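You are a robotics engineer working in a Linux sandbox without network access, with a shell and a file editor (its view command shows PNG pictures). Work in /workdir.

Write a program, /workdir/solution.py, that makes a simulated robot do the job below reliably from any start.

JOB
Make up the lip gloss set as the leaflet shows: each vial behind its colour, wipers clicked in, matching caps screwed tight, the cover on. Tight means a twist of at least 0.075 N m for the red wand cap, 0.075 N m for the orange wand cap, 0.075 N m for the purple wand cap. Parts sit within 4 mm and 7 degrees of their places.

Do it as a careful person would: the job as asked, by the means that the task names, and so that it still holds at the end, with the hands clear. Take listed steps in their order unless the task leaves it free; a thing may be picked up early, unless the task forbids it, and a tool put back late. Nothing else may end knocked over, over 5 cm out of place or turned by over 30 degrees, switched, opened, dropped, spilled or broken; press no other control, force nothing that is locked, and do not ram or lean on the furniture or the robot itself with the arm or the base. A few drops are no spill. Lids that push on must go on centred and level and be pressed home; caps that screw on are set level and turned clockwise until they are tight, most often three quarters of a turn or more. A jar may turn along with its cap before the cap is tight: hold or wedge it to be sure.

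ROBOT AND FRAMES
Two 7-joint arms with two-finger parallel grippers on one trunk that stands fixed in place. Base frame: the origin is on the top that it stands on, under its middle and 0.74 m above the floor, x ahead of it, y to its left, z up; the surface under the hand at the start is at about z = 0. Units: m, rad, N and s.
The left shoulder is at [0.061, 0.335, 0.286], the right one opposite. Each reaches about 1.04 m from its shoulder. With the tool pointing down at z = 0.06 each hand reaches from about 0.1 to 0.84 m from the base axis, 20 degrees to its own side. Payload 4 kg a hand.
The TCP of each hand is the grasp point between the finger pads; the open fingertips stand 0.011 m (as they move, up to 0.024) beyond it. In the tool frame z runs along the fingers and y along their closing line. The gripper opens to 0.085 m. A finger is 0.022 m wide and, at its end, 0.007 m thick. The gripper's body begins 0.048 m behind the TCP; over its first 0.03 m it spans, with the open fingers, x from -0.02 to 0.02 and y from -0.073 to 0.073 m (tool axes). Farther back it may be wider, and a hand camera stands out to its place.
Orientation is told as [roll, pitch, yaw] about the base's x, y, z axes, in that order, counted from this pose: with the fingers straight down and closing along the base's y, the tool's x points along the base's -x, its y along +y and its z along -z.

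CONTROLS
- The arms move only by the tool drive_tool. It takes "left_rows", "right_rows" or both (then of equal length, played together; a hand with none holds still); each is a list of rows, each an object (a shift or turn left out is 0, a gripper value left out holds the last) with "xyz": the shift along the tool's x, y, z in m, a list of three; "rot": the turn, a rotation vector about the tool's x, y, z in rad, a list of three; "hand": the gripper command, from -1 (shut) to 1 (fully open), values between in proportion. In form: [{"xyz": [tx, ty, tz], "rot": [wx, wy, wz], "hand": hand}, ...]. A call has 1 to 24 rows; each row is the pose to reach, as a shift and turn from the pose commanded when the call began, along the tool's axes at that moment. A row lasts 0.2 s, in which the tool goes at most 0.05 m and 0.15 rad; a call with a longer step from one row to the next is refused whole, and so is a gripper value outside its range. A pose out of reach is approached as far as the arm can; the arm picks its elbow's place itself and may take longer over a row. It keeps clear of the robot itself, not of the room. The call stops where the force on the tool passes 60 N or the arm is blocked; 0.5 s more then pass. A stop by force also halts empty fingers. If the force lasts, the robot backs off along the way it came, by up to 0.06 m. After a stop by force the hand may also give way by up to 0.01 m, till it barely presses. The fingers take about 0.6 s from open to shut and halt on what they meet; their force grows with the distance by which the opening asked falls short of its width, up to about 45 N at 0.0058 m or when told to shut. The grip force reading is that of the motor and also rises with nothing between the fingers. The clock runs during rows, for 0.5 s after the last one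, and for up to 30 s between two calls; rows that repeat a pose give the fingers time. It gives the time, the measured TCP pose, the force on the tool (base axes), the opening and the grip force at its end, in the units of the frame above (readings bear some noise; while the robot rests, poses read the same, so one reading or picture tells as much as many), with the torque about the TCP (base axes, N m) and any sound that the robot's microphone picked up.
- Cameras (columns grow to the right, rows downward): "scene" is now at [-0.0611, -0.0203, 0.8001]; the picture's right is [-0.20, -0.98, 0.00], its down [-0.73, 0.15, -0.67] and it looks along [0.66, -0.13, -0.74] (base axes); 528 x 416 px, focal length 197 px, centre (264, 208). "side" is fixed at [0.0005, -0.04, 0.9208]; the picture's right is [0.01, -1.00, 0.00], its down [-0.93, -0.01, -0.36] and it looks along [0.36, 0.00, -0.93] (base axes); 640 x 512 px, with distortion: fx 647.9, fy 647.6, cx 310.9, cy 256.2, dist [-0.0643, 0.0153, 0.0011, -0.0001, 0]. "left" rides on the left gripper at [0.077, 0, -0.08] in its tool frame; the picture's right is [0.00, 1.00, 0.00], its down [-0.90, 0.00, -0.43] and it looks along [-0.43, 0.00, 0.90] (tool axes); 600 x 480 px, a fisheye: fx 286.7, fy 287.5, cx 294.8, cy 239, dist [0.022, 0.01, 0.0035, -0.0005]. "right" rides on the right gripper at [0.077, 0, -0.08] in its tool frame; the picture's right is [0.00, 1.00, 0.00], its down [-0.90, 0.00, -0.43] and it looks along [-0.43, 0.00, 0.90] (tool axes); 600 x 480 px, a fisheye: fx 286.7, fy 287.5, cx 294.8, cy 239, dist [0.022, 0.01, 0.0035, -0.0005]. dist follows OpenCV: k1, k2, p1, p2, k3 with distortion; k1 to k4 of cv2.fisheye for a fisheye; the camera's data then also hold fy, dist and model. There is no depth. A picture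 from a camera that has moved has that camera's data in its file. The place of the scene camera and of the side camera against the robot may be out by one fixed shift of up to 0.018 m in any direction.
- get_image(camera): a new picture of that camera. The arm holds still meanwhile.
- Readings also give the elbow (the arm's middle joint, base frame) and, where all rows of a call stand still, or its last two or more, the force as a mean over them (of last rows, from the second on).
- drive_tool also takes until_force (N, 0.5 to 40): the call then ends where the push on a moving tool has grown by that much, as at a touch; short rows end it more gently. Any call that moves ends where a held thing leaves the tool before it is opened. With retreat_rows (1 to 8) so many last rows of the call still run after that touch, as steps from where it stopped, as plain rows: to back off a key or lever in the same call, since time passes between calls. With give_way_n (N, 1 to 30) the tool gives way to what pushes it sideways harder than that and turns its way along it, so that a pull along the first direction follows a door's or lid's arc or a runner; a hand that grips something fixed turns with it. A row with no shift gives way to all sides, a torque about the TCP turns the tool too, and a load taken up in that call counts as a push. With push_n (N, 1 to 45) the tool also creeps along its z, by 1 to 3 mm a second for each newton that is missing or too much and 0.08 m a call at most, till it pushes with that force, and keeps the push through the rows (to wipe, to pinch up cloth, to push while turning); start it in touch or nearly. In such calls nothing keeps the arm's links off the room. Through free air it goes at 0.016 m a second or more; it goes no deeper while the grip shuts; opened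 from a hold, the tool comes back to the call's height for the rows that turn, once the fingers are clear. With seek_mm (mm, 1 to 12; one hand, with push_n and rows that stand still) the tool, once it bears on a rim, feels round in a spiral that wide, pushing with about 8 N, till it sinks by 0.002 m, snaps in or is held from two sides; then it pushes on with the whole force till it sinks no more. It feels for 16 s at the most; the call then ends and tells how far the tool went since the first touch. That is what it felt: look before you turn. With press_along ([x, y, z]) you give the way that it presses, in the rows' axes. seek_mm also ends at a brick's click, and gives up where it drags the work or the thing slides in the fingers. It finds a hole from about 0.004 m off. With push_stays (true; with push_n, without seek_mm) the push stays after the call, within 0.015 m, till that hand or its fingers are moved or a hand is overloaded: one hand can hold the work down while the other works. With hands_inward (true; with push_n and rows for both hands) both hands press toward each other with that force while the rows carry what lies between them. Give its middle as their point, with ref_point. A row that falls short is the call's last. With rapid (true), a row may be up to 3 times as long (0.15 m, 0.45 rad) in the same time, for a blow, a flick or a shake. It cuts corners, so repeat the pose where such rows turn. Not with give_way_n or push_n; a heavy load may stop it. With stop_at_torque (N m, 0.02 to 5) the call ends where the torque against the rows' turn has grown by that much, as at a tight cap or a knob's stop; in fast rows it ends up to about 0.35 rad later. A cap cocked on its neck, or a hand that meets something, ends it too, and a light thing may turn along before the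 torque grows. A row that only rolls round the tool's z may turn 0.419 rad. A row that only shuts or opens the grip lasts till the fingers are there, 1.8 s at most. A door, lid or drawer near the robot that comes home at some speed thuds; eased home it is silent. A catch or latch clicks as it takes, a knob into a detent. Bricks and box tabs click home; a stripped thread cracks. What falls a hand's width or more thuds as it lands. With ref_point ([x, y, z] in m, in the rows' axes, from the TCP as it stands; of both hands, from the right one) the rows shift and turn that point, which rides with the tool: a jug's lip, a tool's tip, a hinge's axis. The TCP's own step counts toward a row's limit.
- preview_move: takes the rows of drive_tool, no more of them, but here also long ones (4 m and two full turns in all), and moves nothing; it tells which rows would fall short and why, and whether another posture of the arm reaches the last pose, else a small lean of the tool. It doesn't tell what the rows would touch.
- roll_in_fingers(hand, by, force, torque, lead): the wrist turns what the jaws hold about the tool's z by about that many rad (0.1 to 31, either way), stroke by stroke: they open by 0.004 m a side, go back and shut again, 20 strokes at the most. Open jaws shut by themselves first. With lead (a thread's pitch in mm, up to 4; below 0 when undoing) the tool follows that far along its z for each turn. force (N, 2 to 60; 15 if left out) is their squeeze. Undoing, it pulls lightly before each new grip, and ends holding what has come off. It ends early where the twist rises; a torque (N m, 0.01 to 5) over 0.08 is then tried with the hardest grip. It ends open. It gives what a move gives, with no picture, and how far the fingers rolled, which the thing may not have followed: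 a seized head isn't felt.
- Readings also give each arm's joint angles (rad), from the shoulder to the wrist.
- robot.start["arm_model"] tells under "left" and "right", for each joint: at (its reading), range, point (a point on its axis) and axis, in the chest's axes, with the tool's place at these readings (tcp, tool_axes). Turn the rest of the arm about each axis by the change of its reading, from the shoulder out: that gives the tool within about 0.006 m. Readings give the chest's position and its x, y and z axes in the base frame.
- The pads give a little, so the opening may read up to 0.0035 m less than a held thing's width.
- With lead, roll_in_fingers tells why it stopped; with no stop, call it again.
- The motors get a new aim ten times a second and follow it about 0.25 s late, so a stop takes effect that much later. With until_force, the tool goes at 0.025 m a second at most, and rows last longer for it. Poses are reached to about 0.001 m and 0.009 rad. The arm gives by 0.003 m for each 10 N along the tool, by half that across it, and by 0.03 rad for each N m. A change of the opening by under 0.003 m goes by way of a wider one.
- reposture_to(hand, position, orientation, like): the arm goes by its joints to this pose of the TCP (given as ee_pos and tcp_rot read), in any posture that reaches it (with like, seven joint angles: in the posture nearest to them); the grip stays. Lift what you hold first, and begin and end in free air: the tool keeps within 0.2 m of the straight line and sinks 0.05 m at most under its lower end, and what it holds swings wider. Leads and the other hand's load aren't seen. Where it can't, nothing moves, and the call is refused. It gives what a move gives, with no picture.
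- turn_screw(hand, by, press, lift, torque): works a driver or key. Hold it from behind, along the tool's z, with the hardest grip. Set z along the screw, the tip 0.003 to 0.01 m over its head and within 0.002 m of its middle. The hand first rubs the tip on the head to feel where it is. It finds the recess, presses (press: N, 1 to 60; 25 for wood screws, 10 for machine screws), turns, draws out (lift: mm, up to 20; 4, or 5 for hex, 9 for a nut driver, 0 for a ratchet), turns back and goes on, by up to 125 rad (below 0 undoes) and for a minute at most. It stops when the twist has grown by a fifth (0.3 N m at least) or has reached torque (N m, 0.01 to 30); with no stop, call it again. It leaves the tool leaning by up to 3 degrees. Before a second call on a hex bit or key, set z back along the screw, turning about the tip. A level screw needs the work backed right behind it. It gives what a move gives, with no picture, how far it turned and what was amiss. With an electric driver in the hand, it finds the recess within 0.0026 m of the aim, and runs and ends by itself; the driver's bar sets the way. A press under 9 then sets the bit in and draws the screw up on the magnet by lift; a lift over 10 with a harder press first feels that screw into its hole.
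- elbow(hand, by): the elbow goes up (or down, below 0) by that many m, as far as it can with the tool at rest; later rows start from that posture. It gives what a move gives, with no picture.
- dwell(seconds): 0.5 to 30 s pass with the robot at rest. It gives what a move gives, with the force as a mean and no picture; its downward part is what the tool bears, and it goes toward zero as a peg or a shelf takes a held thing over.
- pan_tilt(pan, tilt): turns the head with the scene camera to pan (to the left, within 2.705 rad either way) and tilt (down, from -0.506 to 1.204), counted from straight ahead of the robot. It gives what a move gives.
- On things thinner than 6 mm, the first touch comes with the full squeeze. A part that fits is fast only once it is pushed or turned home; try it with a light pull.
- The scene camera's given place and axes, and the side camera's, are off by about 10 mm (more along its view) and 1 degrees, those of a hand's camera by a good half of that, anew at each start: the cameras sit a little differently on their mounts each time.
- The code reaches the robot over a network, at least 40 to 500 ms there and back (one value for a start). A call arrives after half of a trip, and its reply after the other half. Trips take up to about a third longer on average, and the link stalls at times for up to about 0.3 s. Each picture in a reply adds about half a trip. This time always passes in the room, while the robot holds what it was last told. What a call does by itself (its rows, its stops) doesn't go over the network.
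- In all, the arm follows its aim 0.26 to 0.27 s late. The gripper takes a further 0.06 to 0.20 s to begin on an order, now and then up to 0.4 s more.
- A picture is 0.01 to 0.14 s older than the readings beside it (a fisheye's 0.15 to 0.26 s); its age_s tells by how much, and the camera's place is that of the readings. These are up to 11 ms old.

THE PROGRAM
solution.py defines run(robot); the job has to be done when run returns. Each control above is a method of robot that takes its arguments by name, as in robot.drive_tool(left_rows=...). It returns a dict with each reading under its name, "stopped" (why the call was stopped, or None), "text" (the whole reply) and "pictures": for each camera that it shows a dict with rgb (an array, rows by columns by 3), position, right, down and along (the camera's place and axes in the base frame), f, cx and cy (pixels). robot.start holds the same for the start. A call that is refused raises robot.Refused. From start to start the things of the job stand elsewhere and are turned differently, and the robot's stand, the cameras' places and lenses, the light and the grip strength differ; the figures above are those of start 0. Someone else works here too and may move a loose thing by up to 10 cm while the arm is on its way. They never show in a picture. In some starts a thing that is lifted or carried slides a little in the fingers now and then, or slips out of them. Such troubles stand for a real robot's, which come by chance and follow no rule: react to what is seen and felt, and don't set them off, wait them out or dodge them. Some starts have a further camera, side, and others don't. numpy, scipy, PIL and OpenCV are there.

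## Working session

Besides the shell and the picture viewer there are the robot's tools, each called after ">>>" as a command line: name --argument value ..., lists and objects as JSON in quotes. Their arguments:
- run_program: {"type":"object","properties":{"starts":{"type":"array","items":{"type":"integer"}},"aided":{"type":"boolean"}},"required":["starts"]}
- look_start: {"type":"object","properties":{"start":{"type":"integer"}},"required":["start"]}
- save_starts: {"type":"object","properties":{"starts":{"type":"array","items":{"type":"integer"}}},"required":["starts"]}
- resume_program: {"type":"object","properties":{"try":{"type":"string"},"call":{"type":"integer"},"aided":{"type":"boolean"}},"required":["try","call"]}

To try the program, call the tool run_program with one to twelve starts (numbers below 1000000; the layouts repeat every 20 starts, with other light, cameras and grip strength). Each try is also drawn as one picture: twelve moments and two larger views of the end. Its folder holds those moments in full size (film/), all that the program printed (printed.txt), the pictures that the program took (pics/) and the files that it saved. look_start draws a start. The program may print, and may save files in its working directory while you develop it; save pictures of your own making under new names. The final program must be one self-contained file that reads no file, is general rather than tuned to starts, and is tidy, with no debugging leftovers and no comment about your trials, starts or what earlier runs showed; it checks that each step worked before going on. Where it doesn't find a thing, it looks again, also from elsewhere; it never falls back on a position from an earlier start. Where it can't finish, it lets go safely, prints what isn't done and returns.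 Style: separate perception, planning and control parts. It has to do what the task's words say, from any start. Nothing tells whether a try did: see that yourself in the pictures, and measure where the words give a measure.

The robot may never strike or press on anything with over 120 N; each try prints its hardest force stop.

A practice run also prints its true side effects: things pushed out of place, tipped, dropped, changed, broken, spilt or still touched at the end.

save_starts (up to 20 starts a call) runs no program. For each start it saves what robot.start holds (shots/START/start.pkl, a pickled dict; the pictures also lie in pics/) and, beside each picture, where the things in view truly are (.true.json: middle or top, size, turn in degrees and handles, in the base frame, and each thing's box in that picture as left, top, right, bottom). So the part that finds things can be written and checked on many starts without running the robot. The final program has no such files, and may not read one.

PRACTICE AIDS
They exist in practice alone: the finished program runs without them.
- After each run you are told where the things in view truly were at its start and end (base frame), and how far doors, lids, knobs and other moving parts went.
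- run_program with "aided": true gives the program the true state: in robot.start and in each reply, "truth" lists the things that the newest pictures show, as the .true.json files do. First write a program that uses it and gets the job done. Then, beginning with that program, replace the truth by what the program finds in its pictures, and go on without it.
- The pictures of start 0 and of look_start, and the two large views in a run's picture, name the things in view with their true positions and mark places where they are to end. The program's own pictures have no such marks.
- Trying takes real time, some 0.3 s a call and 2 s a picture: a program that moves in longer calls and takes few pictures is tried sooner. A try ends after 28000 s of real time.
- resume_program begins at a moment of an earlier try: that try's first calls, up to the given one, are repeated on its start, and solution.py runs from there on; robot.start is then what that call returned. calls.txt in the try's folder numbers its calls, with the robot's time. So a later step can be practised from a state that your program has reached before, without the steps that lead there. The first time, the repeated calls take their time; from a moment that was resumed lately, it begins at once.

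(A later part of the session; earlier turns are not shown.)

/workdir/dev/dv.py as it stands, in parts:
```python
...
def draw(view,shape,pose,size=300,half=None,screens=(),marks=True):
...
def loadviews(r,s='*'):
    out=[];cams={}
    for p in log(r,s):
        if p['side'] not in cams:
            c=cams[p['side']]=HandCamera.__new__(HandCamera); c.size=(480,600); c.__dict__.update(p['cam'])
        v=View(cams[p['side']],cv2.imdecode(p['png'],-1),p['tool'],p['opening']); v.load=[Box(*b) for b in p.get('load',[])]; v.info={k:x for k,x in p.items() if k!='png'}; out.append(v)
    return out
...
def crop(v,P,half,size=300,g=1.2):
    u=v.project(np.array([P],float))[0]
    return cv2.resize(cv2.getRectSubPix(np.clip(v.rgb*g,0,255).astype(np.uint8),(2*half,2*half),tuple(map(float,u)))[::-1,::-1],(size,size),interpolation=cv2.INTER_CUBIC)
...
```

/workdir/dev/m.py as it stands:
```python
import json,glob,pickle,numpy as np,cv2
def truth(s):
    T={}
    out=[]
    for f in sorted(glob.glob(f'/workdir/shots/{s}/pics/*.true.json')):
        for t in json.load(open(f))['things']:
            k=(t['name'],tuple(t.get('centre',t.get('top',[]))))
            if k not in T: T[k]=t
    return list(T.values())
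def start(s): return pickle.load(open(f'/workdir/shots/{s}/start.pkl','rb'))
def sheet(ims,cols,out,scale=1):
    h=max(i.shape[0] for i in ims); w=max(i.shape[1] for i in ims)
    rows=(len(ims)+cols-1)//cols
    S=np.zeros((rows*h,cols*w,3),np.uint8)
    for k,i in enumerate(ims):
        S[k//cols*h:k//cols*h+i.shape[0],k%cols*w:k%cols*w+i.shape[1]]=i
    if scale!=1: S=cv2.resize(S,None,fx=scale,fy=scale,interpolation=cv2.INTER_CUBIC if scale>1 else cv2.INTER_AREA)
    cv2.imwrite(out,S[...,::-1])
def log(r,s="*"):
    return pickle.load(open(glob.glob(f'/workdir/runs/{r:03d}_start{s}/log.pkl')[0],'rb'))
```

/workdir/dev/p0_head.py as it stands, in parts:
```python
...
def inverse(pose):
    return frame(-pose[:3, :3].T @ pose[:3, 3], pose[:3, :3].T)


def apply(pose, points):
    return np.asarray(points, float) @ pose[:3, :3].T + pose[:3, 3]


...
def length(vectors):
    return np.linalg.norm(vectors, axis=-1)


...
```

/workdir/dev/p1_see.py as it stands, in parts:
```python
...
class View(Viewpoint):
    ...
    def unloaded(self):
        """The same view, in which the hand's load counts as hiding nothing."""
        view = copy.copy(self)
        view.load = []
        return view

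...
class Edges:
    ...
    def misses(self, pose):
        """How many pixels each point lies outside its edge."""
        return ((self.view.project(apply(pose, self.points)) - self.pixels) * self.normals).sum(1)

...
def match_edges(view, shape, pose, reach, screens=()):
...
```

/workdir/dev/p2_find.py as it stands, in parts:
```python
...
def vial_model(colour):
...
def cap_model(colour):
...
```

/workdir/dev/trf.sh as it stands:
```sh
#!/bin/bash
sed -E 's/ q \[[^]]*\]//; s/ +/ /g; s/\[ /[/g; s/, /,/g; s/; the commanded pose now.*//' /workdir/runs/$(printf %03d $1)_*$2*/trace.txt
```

```bash
cd /workdir; sed -E 's/ +/ /g; s/\[ /[/g; s/, /,/g; s/; the commanded pose now.*//' runs/013_start5/trace.txt | awk '/fit_cap/{f=1} f' | sed 's/fit_cap>//; s/inspect>look_at/i/' | grep -v PIC | cut -c1-250 | head -105
```

```text
#254 t=677 i>move>glide L [260.4 193.8 150.8] [-0.002,0.002,2.541] F [-1.3,0.5,-0.5] T [0.0,0.04,-0.01] w 32.4 0.0 q [0.6 0.1 -0. 2.4 0. 0.7 0. ] | 
#255 t=680 i>move>reposture L [310.4 420.4 169.7] [0.002,-0.003,-2.002] F [-0.5,-0.1,0.0] T [0.01,-0.03,-0.01] w 32.4 0.0 q [-0.3 0.1 0. 2.3 -0. 0.8 -0.8] | 
#256 t=684 i>move>reposture R [305.6 -181.7 139.8] [0.002,-0.002,2.62] F [-0.1,0.7,0.1] T [-0.03,0.04,0.01] w 85.1 0.0 q [0.5 0.2 -0. 2.2 0. 0.7 -1.1] | 
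#258 t=690 i>move>reposture R [305.8 -182.6 139.6] [0.0,0.0,-2.096] F [0.0,-0.5,-0.4] T [0.0,0.0,-0.01] w 85.1 0.1 q [0.5 0.2 -0.1 2.3 0. 0.7 0.5] | 
 LOC red cap [67,68] True sup 0.85 0.1s [345.9 -182.1 65. ] [-0. 0. 0.] ERR [-0.1 -0.1 0.3] yaw -100.0 tilt 0
#260 t=694 take>move>reposture R [346.2 -182.2 138.2] [-0.003,-0.002,-2.616] F [-0.9,-0.1,0.5] T [0.01,0.0,0.04] w 85.1 0.0 q [0.5 0.3 -0. 2.2 -0. 0.7 0.1] | 
#261 t=696 take>set_opening R [346. -182.2 138.1] [-0.003,-0.002,-2.615] F [-1.0,0.7,0.1] T [0.02,0.03,0.02] w 36.6 0.1 q [0.5 0.3 -0. 2.2 -0. 0.7 0.1] | 
#262 t=698 take>descend>glide {'until_force': 4} R [345.3 -182.1 131.3] [0.003,0.005,-2.62] F [0.4,0.5,0.0] T [0.0,-0.03,0.0] w 36.6 0.0 q [0.5 0.3 0. 2.2 0. 0.7 0. ] | 
 CONF red cap True sup 0.84/44 [345.9 -182. 64.7] [-0. 0. 0.] ERR [-0.1 -0. 0. ] yaw -100.0 tilt 0
#264 t=702 take>descend>glide {'until_force': 4} R [345.7 -182.3 96. ] [0.003,0.005,-2.62] F [1.0,-0.7,-0.2] T [0.0,0.0,0.03] w 36.6 0.1 q [0.5 0.4 0. 2.2 0. 0.5 0. ] | 
#265 t=704 take>grasp>set_opening R [345.8 -182.2 96.1] [0.003,0.005,-2.62] F [0.5,-0.2,0.3] T [0.0,0.0,0.01] w 22.4 16.4 q [0.5 0.4 0. 2.2 0. 0.5 0. ] | 
#266 t=706 take>glide R [345.4 -182.4 116.6] [0.003,0.005,-2.62] F [0.6,-0.1,-1.2] T [0.0,0.03,0.0] w 22.4 16.4 q [0.5 0.3 -0. 2.2 0. 0.6 0. ] | 
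#267 t=709 insert>hover>move>glide R [345.7 -181.2 207.6] [0.003,0.005,-2.62] F [0.1,-0.6,0.5] T [-0.02,-0.01,-0.01] w 22.4 15.8 q [0.5 0.2 -0. 2. 0. 0.9 0. ] | 
#268 t=713 insert>hover>move>reposture R [333. 151.7 207.9] [-0.002,0.007,-1.047] F [0.8,0.1,-0.8] T [-0.02,0.02,-0.01] w 22.4 15.5 q [1. 0.7 -0.1 1.2 0. 1.2 1. ] | 
#269 t=715 insert>hover>feel {'until_force': 4} R [332.4 151.3 181.4] [-0.002,0.007,-1.047] F [0.3,-0.2,-1.5] T [0.0,0.0,-0.01] w 22.4 15.9 q [1. 0.7 -0. 1.3 0. 1.2 1. ] | 
 HELD red cap sup 0.56/72 moved [-0. 0. -0.4] [0. -0. 0.] ERR [0.2 -0.5 -0. ] yaw -10.0 tilt 0
 CONF stand True sup 0.79/169 [296.1 172.2 0. ] [0. 0. 150.2] ERR [0.1 0.2 0. ] yaw 150.0 tilt 0
#271 t=718 insert>feel {'until_force': 4} R [332.6 150.8 172.4] [0.005,0.003,-1.047] F [-0.8,0.1,-0.6] T [0.0,0.01,-0.04] w 22.4 15.7 q [1. 0.7 -0. 1.3 0. 1.1 1. ] | 
#272 t=723 insert>feel {'until_force': 4} R [332.5 150.8 122.1] [0.005,0.003,-1.047] F [-0.3,-0.3,0.0] T [0.02,-0.01,0.01] w 22.4 15.8 q [1. 0.7 -0. 1.4 0. 1. 1. ] | 
#273 t=727 insert>feel {'until_force': 4} R [333. 151.2 110.7] [0.003,0.001,-1.047] F [0.4,-0.6,1.3] T [-0.01,0.0,0.0] w 22.4 15.6 q [1. 0.8 -0. 1.4 0. 1. 1. ] | stopped in row 12 (right hand): the force on the tool changed by as much as was asked
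#274 t=729 insert>let_go>release>set_opening R [332.1 151.1 110.6] [0.003,0.003,-1.047] F [0.2,0.1,-1.5] T [0.03,0.02,0.0] w 32.8 0.0 q [1. 0.8 -0. 1.4 0. 1. 1. ] | 
#275 t=731 i>move>glide R [332.7 150.8 150.4] [0.005,0.003,-1.047] F [-0.1,0.4,0.2] T [0.01,0.0,-0.01] w 32.8 0.1 q [1. 0.7 -0. 1.3 0. 1.1 1. ] | 
#276 t=732 i>move>reposture R [332.5 111. 150.6] [0.005,0.003,-1.047] F [-0.1,-0.2,0.4] T [0.0,0.0,0.02] w 32.8 0.0 q [1. 0.6 0. 1.5 -0. 1. 1.1] | 
#278 t=737 i>move>reposture R [332.9 111.1 150. ] [0.0,0.0,-2.095] F [0.0,0.1,-0.3] T [-0.02,0.02,0.02] w 32.8 0.1 q [1. 0.6 -0. 1.5 0. 1. 0. ] | 
 LOC stand [71,72] True sup 0.75 1.0s [295.7 172.1 0. ] [0. 0. 150.4] ERR [-0.3 0.1 0. ] yaw 150.0 tilt 0
 LOC red cap [71,72] True sup 0.85 0.2s [332.8 151.2 78.6] [-0. -0. 120.] ERR [-0.2 -0.8 -0.1] yaw -10.0 tilt 0
#280 t=743 reach_onto>move>reposture R [332.6 151. 150.4] [0.002,0.0,-1.087] F [0.1,-0.5,-0.1] T [0.02,0.03,-0.03] w 32.8 0.1 q [1.1 0.7 0. 1.3 0. 1.1 1. ] | 
#281 t=744 reach_onto>set_opening R [332.5 151. 150.3] [0.002,0.0,-1.087] F [0.9,0.5,-0.1] T [-0.02,0.01,-0.01] w 32.8 0.0 q [1.1 0.7 0. 1.3 0. 1.1 1. ] | 
#282 t=746 reach_onto>descend>glide {'until_force': 4} R [333.5 152.3 139.8] [0.002,0.0,-1.087] F [-0.3,1.2,0.2] T [0.02,-0.02,0.02] w 32.8 0.1 q [1.1 0.7 0. 1.4 0. 1.1 1. ] | 
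 CONF stand True sup 0.76/184 [296.1 172.2 0. ] [0. 0. 150.2] ERR [0.1 0.2 0. ] yaw 150.0 tilt 0
#284 t=750 descend>glide {'until_force': 4} R [332. 151. 114.6] [0.002,0.0,-1.087] F [0.5,-0.2,-0.6] T [-0.02,0.0,-0.03] w 32.8 0.1 q [1.1 0.8 -0. 1.4 0. 1. 1. ] | 
#285 t=751 settle R [333.1 151.2 115.9] [0.002,0.0,-1.087] F [0.0,0.0,0.1] T [0.02,-0.02,-0.01] w 32.8 0.0 q [1.1 0.8 -0. 1.4 0. 1. 1. ] | 
#286 t=808 run_down {'by': 16.0,'force': 15.0,'torque': 0.1,'lead': 2.0} R [332.3 151.8 113.2] [0.002,-0.005,3.084] F [0.1,-0.7,0.4] T [0.0,0.0,0.02] w 32.8 0.1 q [1.2 0.8 0.2 1.4 -0.2 1. -1. ] | fingers rolled: 12.217 / strokes: 6 / stopped: the twi
#287 t=810 tighten>set_opening R [332.3 151.8 113.2] [0.002,-0.005,3.084] F [0.0,-0.5,0.5] T [0.0,0.03,-0.01] w 22.4 18.6 q [1.2 0.8 0.2 1.4 -0.2 1. -1. ] | 
#288 t=812 tighten {'push_n': 8} R [332.6 152.3 113. ] [0.002,-0.005,3.061] F [-2.1,-2.6,10.7] T [-0.17,0.07,0.04] w 22.4 18.4 q [1.2 0.8 0.2 1.4 -0.2 1. -1. ] | 
#289 t=813 tighten {'push_n': 8} R [332.8 151.8 113. ] [0.0,-0.005,3.037] F [-1.3,-1.4,8.6] T [-0.09,0.06,0.05] w 22.4 18.1 q [1.2 0.8 0.2 1.4 -0.2 1. -1. ] | 
#290 t=814 tighten {'push_n': 8} R [333.1 151.8 112.8] [0.002,-0.005,3.016] F [-1.0,-2.9,8.2] T [-0.15,0.04,0.17] w 22.4 19.0 q [1.2 0.8 0.2 1.4 -0.2 1. -1. ] | 
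#291 t=816 tighten>twist R [333.1 151.9 112.8] [0.002,-0.005,3.014] F [-1.6,-3.5,8.0] T [-0.13,0.04,0.15] w 22.4 19.3 q [1.2 0.8 0.2 1.4 -0.2 1. -1. ] | 
#292 t=817 tighten>twist R [333.1 151.9 112.8] [0.002,-0.005,3.014] F [-2.5,-2.6,7.0] T [-0.14,0.02,0.16] w 22.4 18.5 q [1.2 0.8 0.2 1.4 -0.2 1. -1. ] | 
#293 t=819 tighten>twist R [333.1 151.9 112.8] [0.002,-0.005,3.014] F [-1.6,-1.8,8.5] T [-0.15,0.04,0.15] w 22.4 18.8 q [1.2 0.8 0.2 1.4 -0.2 1. -1. ] | 
#294 t=820 tighten>twist R [333.2 151.9 112.8] [0.002,-0.005,3.014] F [-1.1,-2.9,7.0] T [-0.14,0.05,0.16] w 22.4 18.6 q [1.2 0.8 0.2 1.4 -0.2 1. -1. ] | 
#295 t=822 tighten>twist R [333.2 151.9 112.8] [0.002,-0.005,3.014] F [0.0,-2.0,8.7] T [-0.13,0.03,0.14] w 22.4 18.4 q [1.2 0.8 0.2 1.4 -0.2 1. -1. ] | 
#296 t=823 tighten>twist R [333.2 151.9 112.8] [0.002,-0.005,3.014] F [-1.2,-2.6,7.3] T [-0.11,0.03,0.14] w 22.4 18.2 q [1.2 0.8 0.2 1.4 -0.2 1. -1. ] | 
#297 t=825 set_opening R [333.1 151.8 112.9] [0.0,-0.005,3.016] F [0.4,-0.7,0.2] T [-0.03,-0.01,-0.01] w 32.6 0.1 q [1.2 0.8 0.2 1.4 -0.2 1. -1. ] | 
#298 t=827 i>move>glide R [333.3 151. 148.6] [0.0,-0.004,3.016] F [0.0,0.0,-1.3] T [0.02,-0.01,-0.06] w 32.6 0.0 q [1.2 0.7 0.2 1.3 -0.2 1.1 -1.1] | 
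#299 t=829 i>move>reposture R [293.1 151.5 150.7] [0.0,0.0,-3.142] F [0.4,-0.4,0.1] T [-0.01,-0.04,-0.02] w 32.6 0.1 q [1.1 0.7 0. 1.4 0. 1.1 -1.1] | 
#301 t=836 i>move>reposture R [293.1 111.4 149.6] [0.002,-0.002,-1.573] F [0.3,0.9,0.7] T [-0.03,0.0,0.01] w 32.6 0.1 q [1.1 0.6 -0. 1.6 0. 1. 0.5] | 
 LOC stand [74,75] True sup 0.71 1.2s [295.5 172.5 0. ] [0. 0. 149.8] ERR [-0.5 -0.5 0. ] yaw 150.0 tilt 0
 LOC red cap [74,75] True sup 0.85 0.2s [332.4 151.3 73. ] [-0. -0. 119.5] ERR [0.4 0.3 0.3] yaw -12.0 tilt 0
#303 t=840 i>move>reposture R [364.2 -114.4 150.2] [0.002,0.002,-1.574] F [0.1,0.4,1.2] T [0.01,-0.01,0.01] w 32.6 0.0 q [0.6 0.4 -0. 2. 0. 0.8 0.9] | 
#305 t=849 i>move>reposture R [364. -74.7 149.6] [-0.002,-0.002,2.618] F [0.3,1.1,-0.1] T [0.04,0.01,0.03] w 32.6 0.1 q [0.7 0.4 0. 1.9 -0. 0.8 -1.2] | 
 LOC orange cap [76,77] True sup 1.00 0.1s [364.1 -73.8 64.4] [0. 0. -0.] ERR [0.1 0.2 -0.3] yaw -100.0 tilt 0
#307 t=854 take>move>reposture R [309.5 -420.6 169.8] [-0.005,0.0,2.004] F [-0.2,-0.1,0.1] T [-0.02,0.0,0.02] w 32.6 0.0 q [-0.3 0.1 0.1 2.3 -0. 0.8 -0.8] | 
#308 t=858 take>move>reposture L [364.2 -73.9 149.9] [-0.002,0.0,2.091] F [0.2,0.7,-0.2] T [0.0,-0.01,0.02] w 32.4 0.1 q [0.9 0.6 -0. 1.5 0. 1. 0.1] | 
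#309 t=860 take>set_opening L [364.4 -73.5 150. ] [0.0,0.0,2.093] F [0.6,0.6,-0.6] T [0.01,0.01,-0.02] w 36.0 0.1 q [0.9 0.6 -0. 1.5 0. 1. 0.1] | 
#310 t=862 take>descend>glide {'until_force': 4} L [363.5 -74.2 130.9] [0.0,0.0,2.093] F [0.0,0.1,0.0] T [0.02,0.01,-0.01] w 36.0 0.1 q [0.9 0.6 -0. 1.6 0. 0.9 0.1] | 
 CONF orange cap True sup 1.00/33 [364. -73.9 64.1] [0. -0. -0.] ERR [-0. 0.1 -0.6] yaw -100.0 tilt 0
#312 t=866 take>descend>glide {'until_force': 4} L [364.4 -73.9 95.6] [0.0,0.0,2.093] F [0.6,-0.4,-0.1] T [-0.02,0.02,-0.03] w 36.0 0.1 q [0.9 0.7 -0. 1.6 0. 0.9 0.1] | 
#313 t=868 take>grasp>set_opening L [364.5 -74. 95.9] [-0.002,0.0,2.102] F [0.4,0.1,0.1] T [-0.04,0.01,0.01] w 22.2 15.7 q [0.9 0.7 -0. 1.6 0. 0.9 0.1] | 
#314 t=870 take>glide L [363.6 -74. 116.7] [-0.002,0.0,2.102] F [0.1,-0.5,0.8] T [-0.01,0.02,0.0] w 22.2 15.6 q [0.9 0.7 -0. 1.6 0. 0.9 0.1] | 
#315 t=873 insert>hover>move>glide L [364.8 -72.6 210.4] [-0.002,0.0,2.102] F [-0.1,-0.1,0.3] T [0.0,0.0,-0.01] w 22.2 15.3 q [0.9 0.5 -0. 1.4 0. 1.2 0.1] | 
#316 t=876 insert>hover>move>reposture L [296.1 173.2 208.6] [0.002,0.002,2.618] F [0.3,0.8,-0.5] T [-0.03,-0.03,0.0] w 22.2 14.9 q [0.7 0.1 0.1 2.1 -0. 0.9 -0. ] | 
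#317 t=878 insert>hover>feel {'until_force': 4} L [295.9 172.5 182.9] [-0.003,-0.003,2.618] F [0.5,0.8,-0.5] T [-0.04,0.01,0.01] w 22.2 15.0 q [0.6 0.1 0. 2.2 0. 0.8 -0.1] | 
 HELD orange cap sup 0.81/54 moved [-0. 0. 2.6] [0. 0. -0.] ERR [0.5 -0.2 -0. ] yaw -67.0 tilt 0
 CONF stand True sup 0.69/193 [295.8 172.3 0. ] [0. 0. 149.8] ERR [-0.2 -0.7 0. ] yaw 150.0 tilt 0
#319 t=882 insert>feel {'until_force': 4} L [296.4 171.5 169.7] [-0.003,-0.003,2.618] F [-1.0,-0.5,0.3] T [0.01,0.0,-0.04] w 22.2 15.3 q [0.6 0.2 0. 2.2 0. 0.8 -0.1] | 
#320 t=883 insert>settle L [296.2 172.4 168.8] [-0.003,-0.003,2.618] F [-0.6,-0.2,0.5] T [0.01,-0.04,0.01] w 22.2 15.4 q [0.6 0.2 0. 2.2 0. 0.8 -0.1] | 
#321 t=888 insert>feel {'until_force': 4} L [295.2 172.8 119.3] [-0.003,-0.003,2.618] F [-0.3,0.5,0.1] T [-0.01,-0.01,-0.02] w 22.2 14.3 q [0.6 0.3 -0. 2.3 0. 0.6 -0.1] | 
#322 t=889 insert>settle L [295.7 171.7 119.6] [-0.003,-0.003,2.618] F [-0.2,0.1,-0.6] T [-0.03,-0.01,0.03] w 22.2 14.3 q [0.6 0.3 -0. 2.3 0. 0.6 -0.1] | 
#323 t=891 insert>settle L [296.5 172.2 119.4] [-0.003,-0.003,2.618] F [-0.4,0.3,-0.8] T [-0.01,0.04,0.03] w 22.2 14.7 q [0.6 0.3 -0. 2.3 0. 0.6 -0.1] | 
#324 t=894 insert>feel {'until_force': 4} L [296.9 172. 108.7] [-0.003,-0.003,2.618] F [1.2,-0.3,0.6] T [0.01,0.02,0.0] w 22.2 14.5 q [0.6 0.3 -0. 2.3 0. 0.5 -0.1] | stopped in row 10 (left hand): the force on the tool changed by as much as was asked
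#325 t=896 insert>let_go>release>set_opening L [297. 172. 108.7] [-0.003,-0.003,2.618] F [0.2,-0.1,-0.3] T [0.0,0.03,-0.02] w 33.3 0.0 q [0.6 0.3 -0. 2.3 0. 0.5 -0.1] | 
#326 t=898 i>move>glide L [296.9 172.2 149.9] [-0.003,-0.003,2.618] F [-0.6,0.4,0.2] T [0.02,-0.02,0.02] w 33.3 0.1 q [0.6 0.2 -0. 2.2 0. 0.7 -0.1] | 
#327 t=899 i>move>reposture L [256.4 172.8 149.9] [-0.005,-0.002,2.616] F [-0.7,0.7,0.0] T [0.02,-0.02,-0.02] w 33.3 0.1 q [0.6 0.1 -0. 2.3 0. 0.7 -0.2] | 
#329 t=904 i>move>reposture L [256.9 172.7 149.7] [-0.002,0.002,-2.615] F [0.0,0.1,-0.1] T [-0.01,0.01,0.02] w 33.3 0.1 q [0.7 0.1 -0. 2.3 0. 0.7 -1.2] | 
 LOC stand [80,81] True sup 0.75 1.3s [296.2 173.6 0. ] [0. 0. 149.6] ERR [0.2 0.6 0. ] yaw 150.0 tilt 0
 LOC orange cap [80,81] True sup 0.96 0.2s [296.7 172.9 79.4] [0. -0. 60.] ERR [-0.3 -0.1 0.7] yaw -67.0 tilt 0
#331 t=911 reach_onto>move>reposture L [296.8 172.8 150.5] [-0.002,0.0,2.557] F [0.0,-0.2,-0.5] T [0.02,0.0,0.0] w 33.3 0.1 q [0.6 0.2 -0. 2.2 0. 0.7 -0. ] | 
#332 t=913 reach_onto>set_opening L [296.7 172.8 150.4] [-0.002,0.0,2.557] F [-0.6,0.0,0.1] T [0.0,-0.01,0.01] w 32.0 0.1 q [0.6 0.2 -0. 2.2 0. 0.7 -0. ] | 
#333 t=915 reach_onto>descend>glide {'until_force': 4} L [296.6 173. 139.8] [-0.002,-0.002,2.557] F [0.6,0.4,-0.6] T [0.0,-0.02,-0.01] w 32.0 0.0 q [0.6 0.2 -0. 2.3 0. 0.7 -0. ] | 
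 CONF stand True sup 0.73/150 [296.2 173.5 0. ] [0. 0. 149.6] ERR [0.2 0.5 -0. ] yaw 150.0 tilt 0
#335 t=918 descend>glide {'until_force': 4} L [296.2 174. 114.9] [-0.002,-0.002,2.557] F [0.6,0.8,0.6] T [0.01,0.03,0.01] w 32.0 0.1 q [0.6 0.3 -0. 2.3 0. 0.6 -0. ] | 
#336 t=920 settle L [296.4 173. 115.1] [-0.002,0.0,2.557] F [-0.3,0.8,0.0] T [-0.04,0.04,-0.03] w 32.0 0.1 q [0.6 0.3 -0. 2.3 0. 0.6 -0. ] | 
#337 t=977 run_down {'by': 16.0,'force': 15.0,'torque': 0.1,'lead': 2.0} L [295.6 173.5 111.1] [0.0,-0.012,0.466] F [-0.4,0.1,0.2] T [-0.03,-0.02,0.0] w 32.9 0.0 q [-0.2 0.5 -1.1 2.3 0.8 0.7 1.3] | fingers rolled: 12.217 / strokes: 6 / stopped: the t
#338 t=979 tighten>set_opening L [295.6 173.5 111.1] [0.0,-0.012,0.466] F [-0.1,0.1,0.0] T [-0.01,-0.04,0.03] w 22.8 19.0 q [-0.2 0.5 -1.1 2.3 0.8 0.7 1.3] | 
#339 t=980 tighten {'push_n': 8} L [296. 173.1 110.9] [0.002,-0.014,0.438] F [-0.5,1.1,9.4] T [0.08,0.08,0.0] w 22.8 18.8 q [-0.2 0.5 -1.1 2.3 0.8 0.7 1.3] | 
#340 t=982 tighten {'push_n': 8} L [296.2 172.6 110.8] [0.003,-0.014,0.417] F [-1.5,0.6,9.1] T [0.08,0.13,-0.01] w 22.8 18.6 q [-0.2 0.5 -1.1 2.3 0.8 0.8 1.3] | 
#341 t=983 tighten {'push_n': 8} L [296.1 172.5 110.8] [0.005,-0.016,0.392] F [-1.5,1.1,9.8] T [0.08,0.07,0.11] w 22.8 18.6 q [-0.2 0.5 -1.1 2.3 0.8 0.8 1.3] | 
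#342 t=984 tighten>twist L [296.1 172.5 110.8] [0.005,-0.016,0.392] F [-1.5,0.9,9.3] T [0.04,0.04,0.14] w 22.8 18.9 q [-0.2 0.5 -1.1 2.3 0.8 0.8 1.3] | 
#343 t=986 tighten>twist L [296.1 172.5 110.8] [0.005,-0.016,0.392] F [-0.7,0.3,9.3] T [0.04,0.08,0.08] w 22.8 18.1 q [-0.2 0.5 -1.1 2.3 0.8 0.8 1.3] | 
#344 t=988 tighten>twist L [296.1 172.5 110.8] [0.005,-0.016,0.392] F [-2.8,1.1,9.5] T [0.03,0.08,0.11] w 22.8 18.5 q [-0.2 0.5 -1.1 2.3 0.8 0.8 1.3] | 
#345 t=989 tighten>twist L [296.2 172.5 110.8] [0.005,-0.016,0.392] F [-2.1,-0.3,9.6] T [0.0,0.05,0.1] w 22.8 19.0 q [-0.2 0.5 -1.1 2.3 0.8 0.8 1.3] | 
#346 t=990 tighten>twist L [296.2 172.5 110.8] [0.005,-0.016,0.392] F [-1.9,0.7,8.7] T [0.04,0.07,0.06] w 22.8 19.0 q [-0.2 0.5 -1.1 2.3 0.8 0.8 1.3] | 
#347 t=992 tighten>twist L [296.2 172.5 110.8] [0.005,-0.016,0.392] F [-1.1,1.7,8.8] T [0.04,0.06,0.11] w 22.8 18.1 q [-0.2 0.5 -1.1 2.3 0.8 0.8 1.3] | 
#348 t=993 tighten {'push_n': 8} L [296.3 172.5 110.7] [0.003,-0.018,0.372] F [-2.1,1.3,8.2] T [0.05,0.06,0.21] w 22.8 18.8 q [-0.2 0.6 -1.1 2.3 0.8 0.8 1.3] | 
#349 t=995 tighten>twist L [296.4 172.4 110.7] [0.005,-0.017,0.37] F [-0.2,1.2,9.7] T [0.02,0.01,0.18] w 22.8 18.5 q [-0.2 0.6 -1.1 2.3 0.8 0.8 1.3] | 
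#350 t=996 tighten>twist L [296.4 172.4 110.7] [0.005,-0.017,0.37] F [-1.2,1.7,9.4] T [0.02,0.08,0.13] w 22.8 18.9 q [-0.2 0.6 -1.1 2.3 0.8 0.8 1.3] | 
#351 t=998 tighten>twist L [296.4 172.4 110.7] [0.005,-0.017,0.37] F [-3.0,1.1,7.9] T [0.04,0.02,0.13] w 22.8 18.4 q [-0.2 0.6 -1.1 2.3 0.8 0.8 1.3] | 
#352 t=999 tighten>twist L [296.4 172.4 110.7] [0.005,-0.017,0.37] F [-1.2,0.6,8.6] T [0.03,0.02,0.16] w 22.8 18.9 q [-0.2 0.6 -1.1 2.3 0.8 0.8 1.3] | 
#353 t=1001 tighten>twist L [296.4 172.4 110.7] [0.005,-0.017,0.37] F [-1.3,0.5,8.6] T [0.05,0.04,0.13] w 22.8 18.6 q [-0.2 0.6 -1.1 2.3 0.8 0.8 1.3] | 
#354 t=1002 tighten>twist L [296.4 172.4 110.7] [0.005,-0.017,0.37] F [-1.0,0.9,7.8] T [-0.01,-0.01,0.15] w 22.8 18.8 q [-0.2 0.6 -1.1 2.3 0.8 0.8 1.3] | 
#355 t=1004 set_opening L [296.3 172.4 110.9] [0.003,-0.017,0.372] F [1.2,1.0,0.1] T [0.0,0.0,0.03] w 32.2 0.1 q [-0.2 0.6 -1.1 2.3 0.8 0.8 1.3] | 
#356 t=1007 i>move>glide L [296.2 173.5 150.5] [-0.004,-0.016,0.361] F [-0.4,0.3,0.1] T [0.04,-0.02,-0.05] w 32.2 0.0 q [-0.4 0.5 -1.3 2.2 0.6 0.9 1.5] | 
 SETBACK the left arm has no clear way
 SETBACK the left arm has no clear way
```

```bash
cd /workdir/dev; cat > t9.py <<'E'
from dv import *
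H=[]
for s in (0,5,13):
    V=loadviews(13,s); prev=None
    for k,v in enumerate(V):
        h=v.info['held']
        if h and not prev: H.append((s,k,v))
        prev=h
def mod(n):
    return {'vial':lambda:vial_model(n.split()[0]),'cap':lambda:cap_model(n.split()[0]),'wiper':wiper_model,'cover':cover_model}[n.split()[-1]]()
if __name__=='__main__':
  ims=[]
  for kind in('wiper','cap','cover'):
    for s,k,v in [h for h in H if kind in h[2].info['held'][0]][:12:2 if kind!='cover' else 1][:4]:
        n,P=v.info['held']; P=v.tool@P; print(s,k,n)
        ims+= [draw(v.unloaded(),mod(n).bare,P,440)]
  sheet(ims,4,'/workdir/view/a.png')
E
python3 t9.py
```

```text
0 65 wiper
0 79 wiper
5 56 wiper
13 51 wiper
0 86 red cap
0 104 purple cap
5 79 orange cap
13 81 orange cap
0 113 cover
13 104 cover
```

View /workdir/view/a.png

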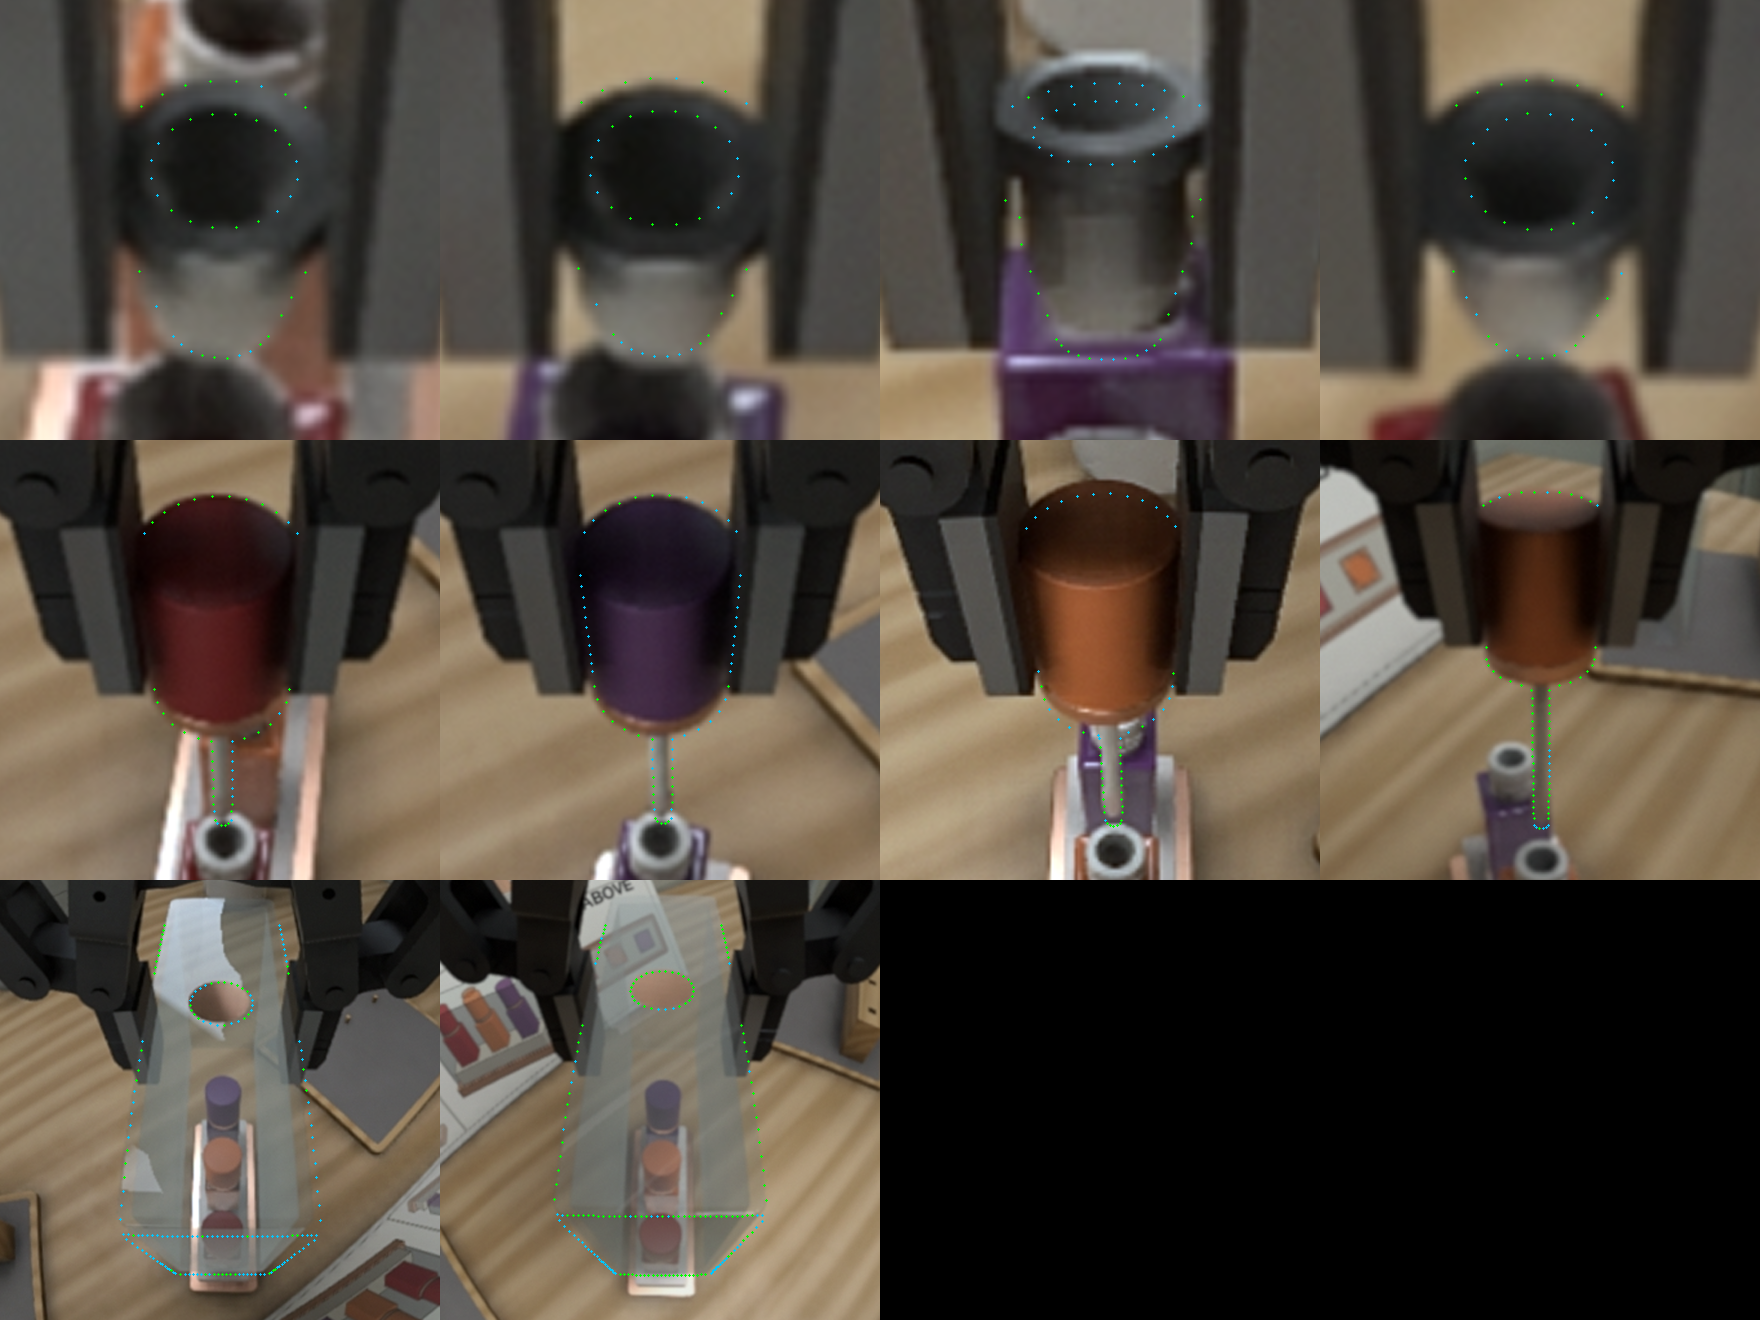

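```bash
cd /workdir/dev; cat > t10.py <<'E'
from t9 import *
HV=[h for h in H if 'vial' in h[2].info['held'][0]]
for s,k,v in HV:
    n,P=v.info['held']; P=v.tool@P; m=mod(n); v=v.unloaded()
    e=match_edges(v,m.bare,P,5); mm=e.misses(P)*length(apply(P,e.points)-v.eye)/287*1e3
    loc=apply(inverse(v.tool)@P,e.points); r=length(e.points[:,:2]); z=e.points[:,2]
    mid=apply(inverse(v.tool)@P,np.c_[0*z,0*z,z]); dx=loc[:,0]-mid[:,0]
    G={'boreN':(z>.069)&(r<.006)&(dx>.003),'boreF':(z>.069)&(r<.006)&(dx<-.003),'boreS':(z>.069)&(r<.006)&(abs(dx)<.003),'neckF':(z>.069)&(r>.007)&(dx<-.006),'neckS':(z>.065)&(r>.007)&(dx>-.005),'side':(z<.04)&(z>.001),'foot':z<.001}
    print(s,n[:3],' '.join('%s %5.2f/%2d'%(g,np.median(mm[x&e.found]) if (x&e.found).any() else 9,(x&e.found).sum()) for g,x in G.items()))
ims=[]
for s,k,v in HV[3:6]:
    n,P=v.info['held']; P=v.tool@P
    ims+=[crop(v,apply(P,(0,0,.063)),55,500,1.6),crop(v,apply(P,(0,0,.0)),45,500,1.3)]
sheet(ims[::2]+ims[1::2],3,'/workdir/view/a.png')
E
python3 t10.py
```

```text
0 red boreN -0.38/ 6 boreF  1.37/ 6 boreS  1.24/ 8 neckF  0.08/ 6 neckS  0.60/ 7 side  0.42/24 foot  1.03/14
0 red boreN -0.35/ 6 boreF  1.36/ 6 boreS  1.36/ 8 neckF  0.10/ 6 neckS  0.66/ 7 side  0.39/23 foot  0.76/14
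0 ora boreN -0.36/ 6 boreF  1.44/ 6 boreS  1.35/ 8 neckF  0.09/ 6 neckS  0.70/ 7 side  0.07/24 foot  0.62/14
0 pur boreN  0.03/ 6 boreF  1.06/ 6 boreS  1.19/ 8 neckF  0.47/ 6 neckS  0.82/ 7 side  0.21/17 foot  0.52/14
5 red boreN -0.08/ 6 boreF  1.25/ 6 boreS  1.29/ 8 neckF  0.10/ 6 neckS  0.68/ 8 side  0.29/26 foot  0.76/14
5 ora boreN -0.59/ 6 boreF  1.12/ 4 boreS  1.56/ 5 neckF -0.34/ 6 neckS  0.68/ 8 side  0.09/27 foot  1.08/13
5 pur boreN -0.60/ 6 boreF  0.72/ 6 boreS -0.55/ 8 neckF -0.10/ 6 neckS  1.13/13 side  0.15/22 foot  9.00/ 0
13 red boreN -0.35/ 6 boreF  1.43/ 5 boreS  0.72/ 6 neckF -0.10/ 6 neckS  0.04/ 7 side  0.16/26 foot  0.59/15
13 ora boreN  0.26/ 6 boreF  0.94/ 6 boreS  0.73/ 7 neckF  0.46/ 6 neckS  0.36/ 7 side  0.19/26 foot  0.41/15
13 pur boreN  0.08/ 6 boreF  0.75/ 3 boreS  0.76/ 7 neckF  0.52/ 6 neckS  0.38/ 7 side  0.70/13 foot  0.60/15
```

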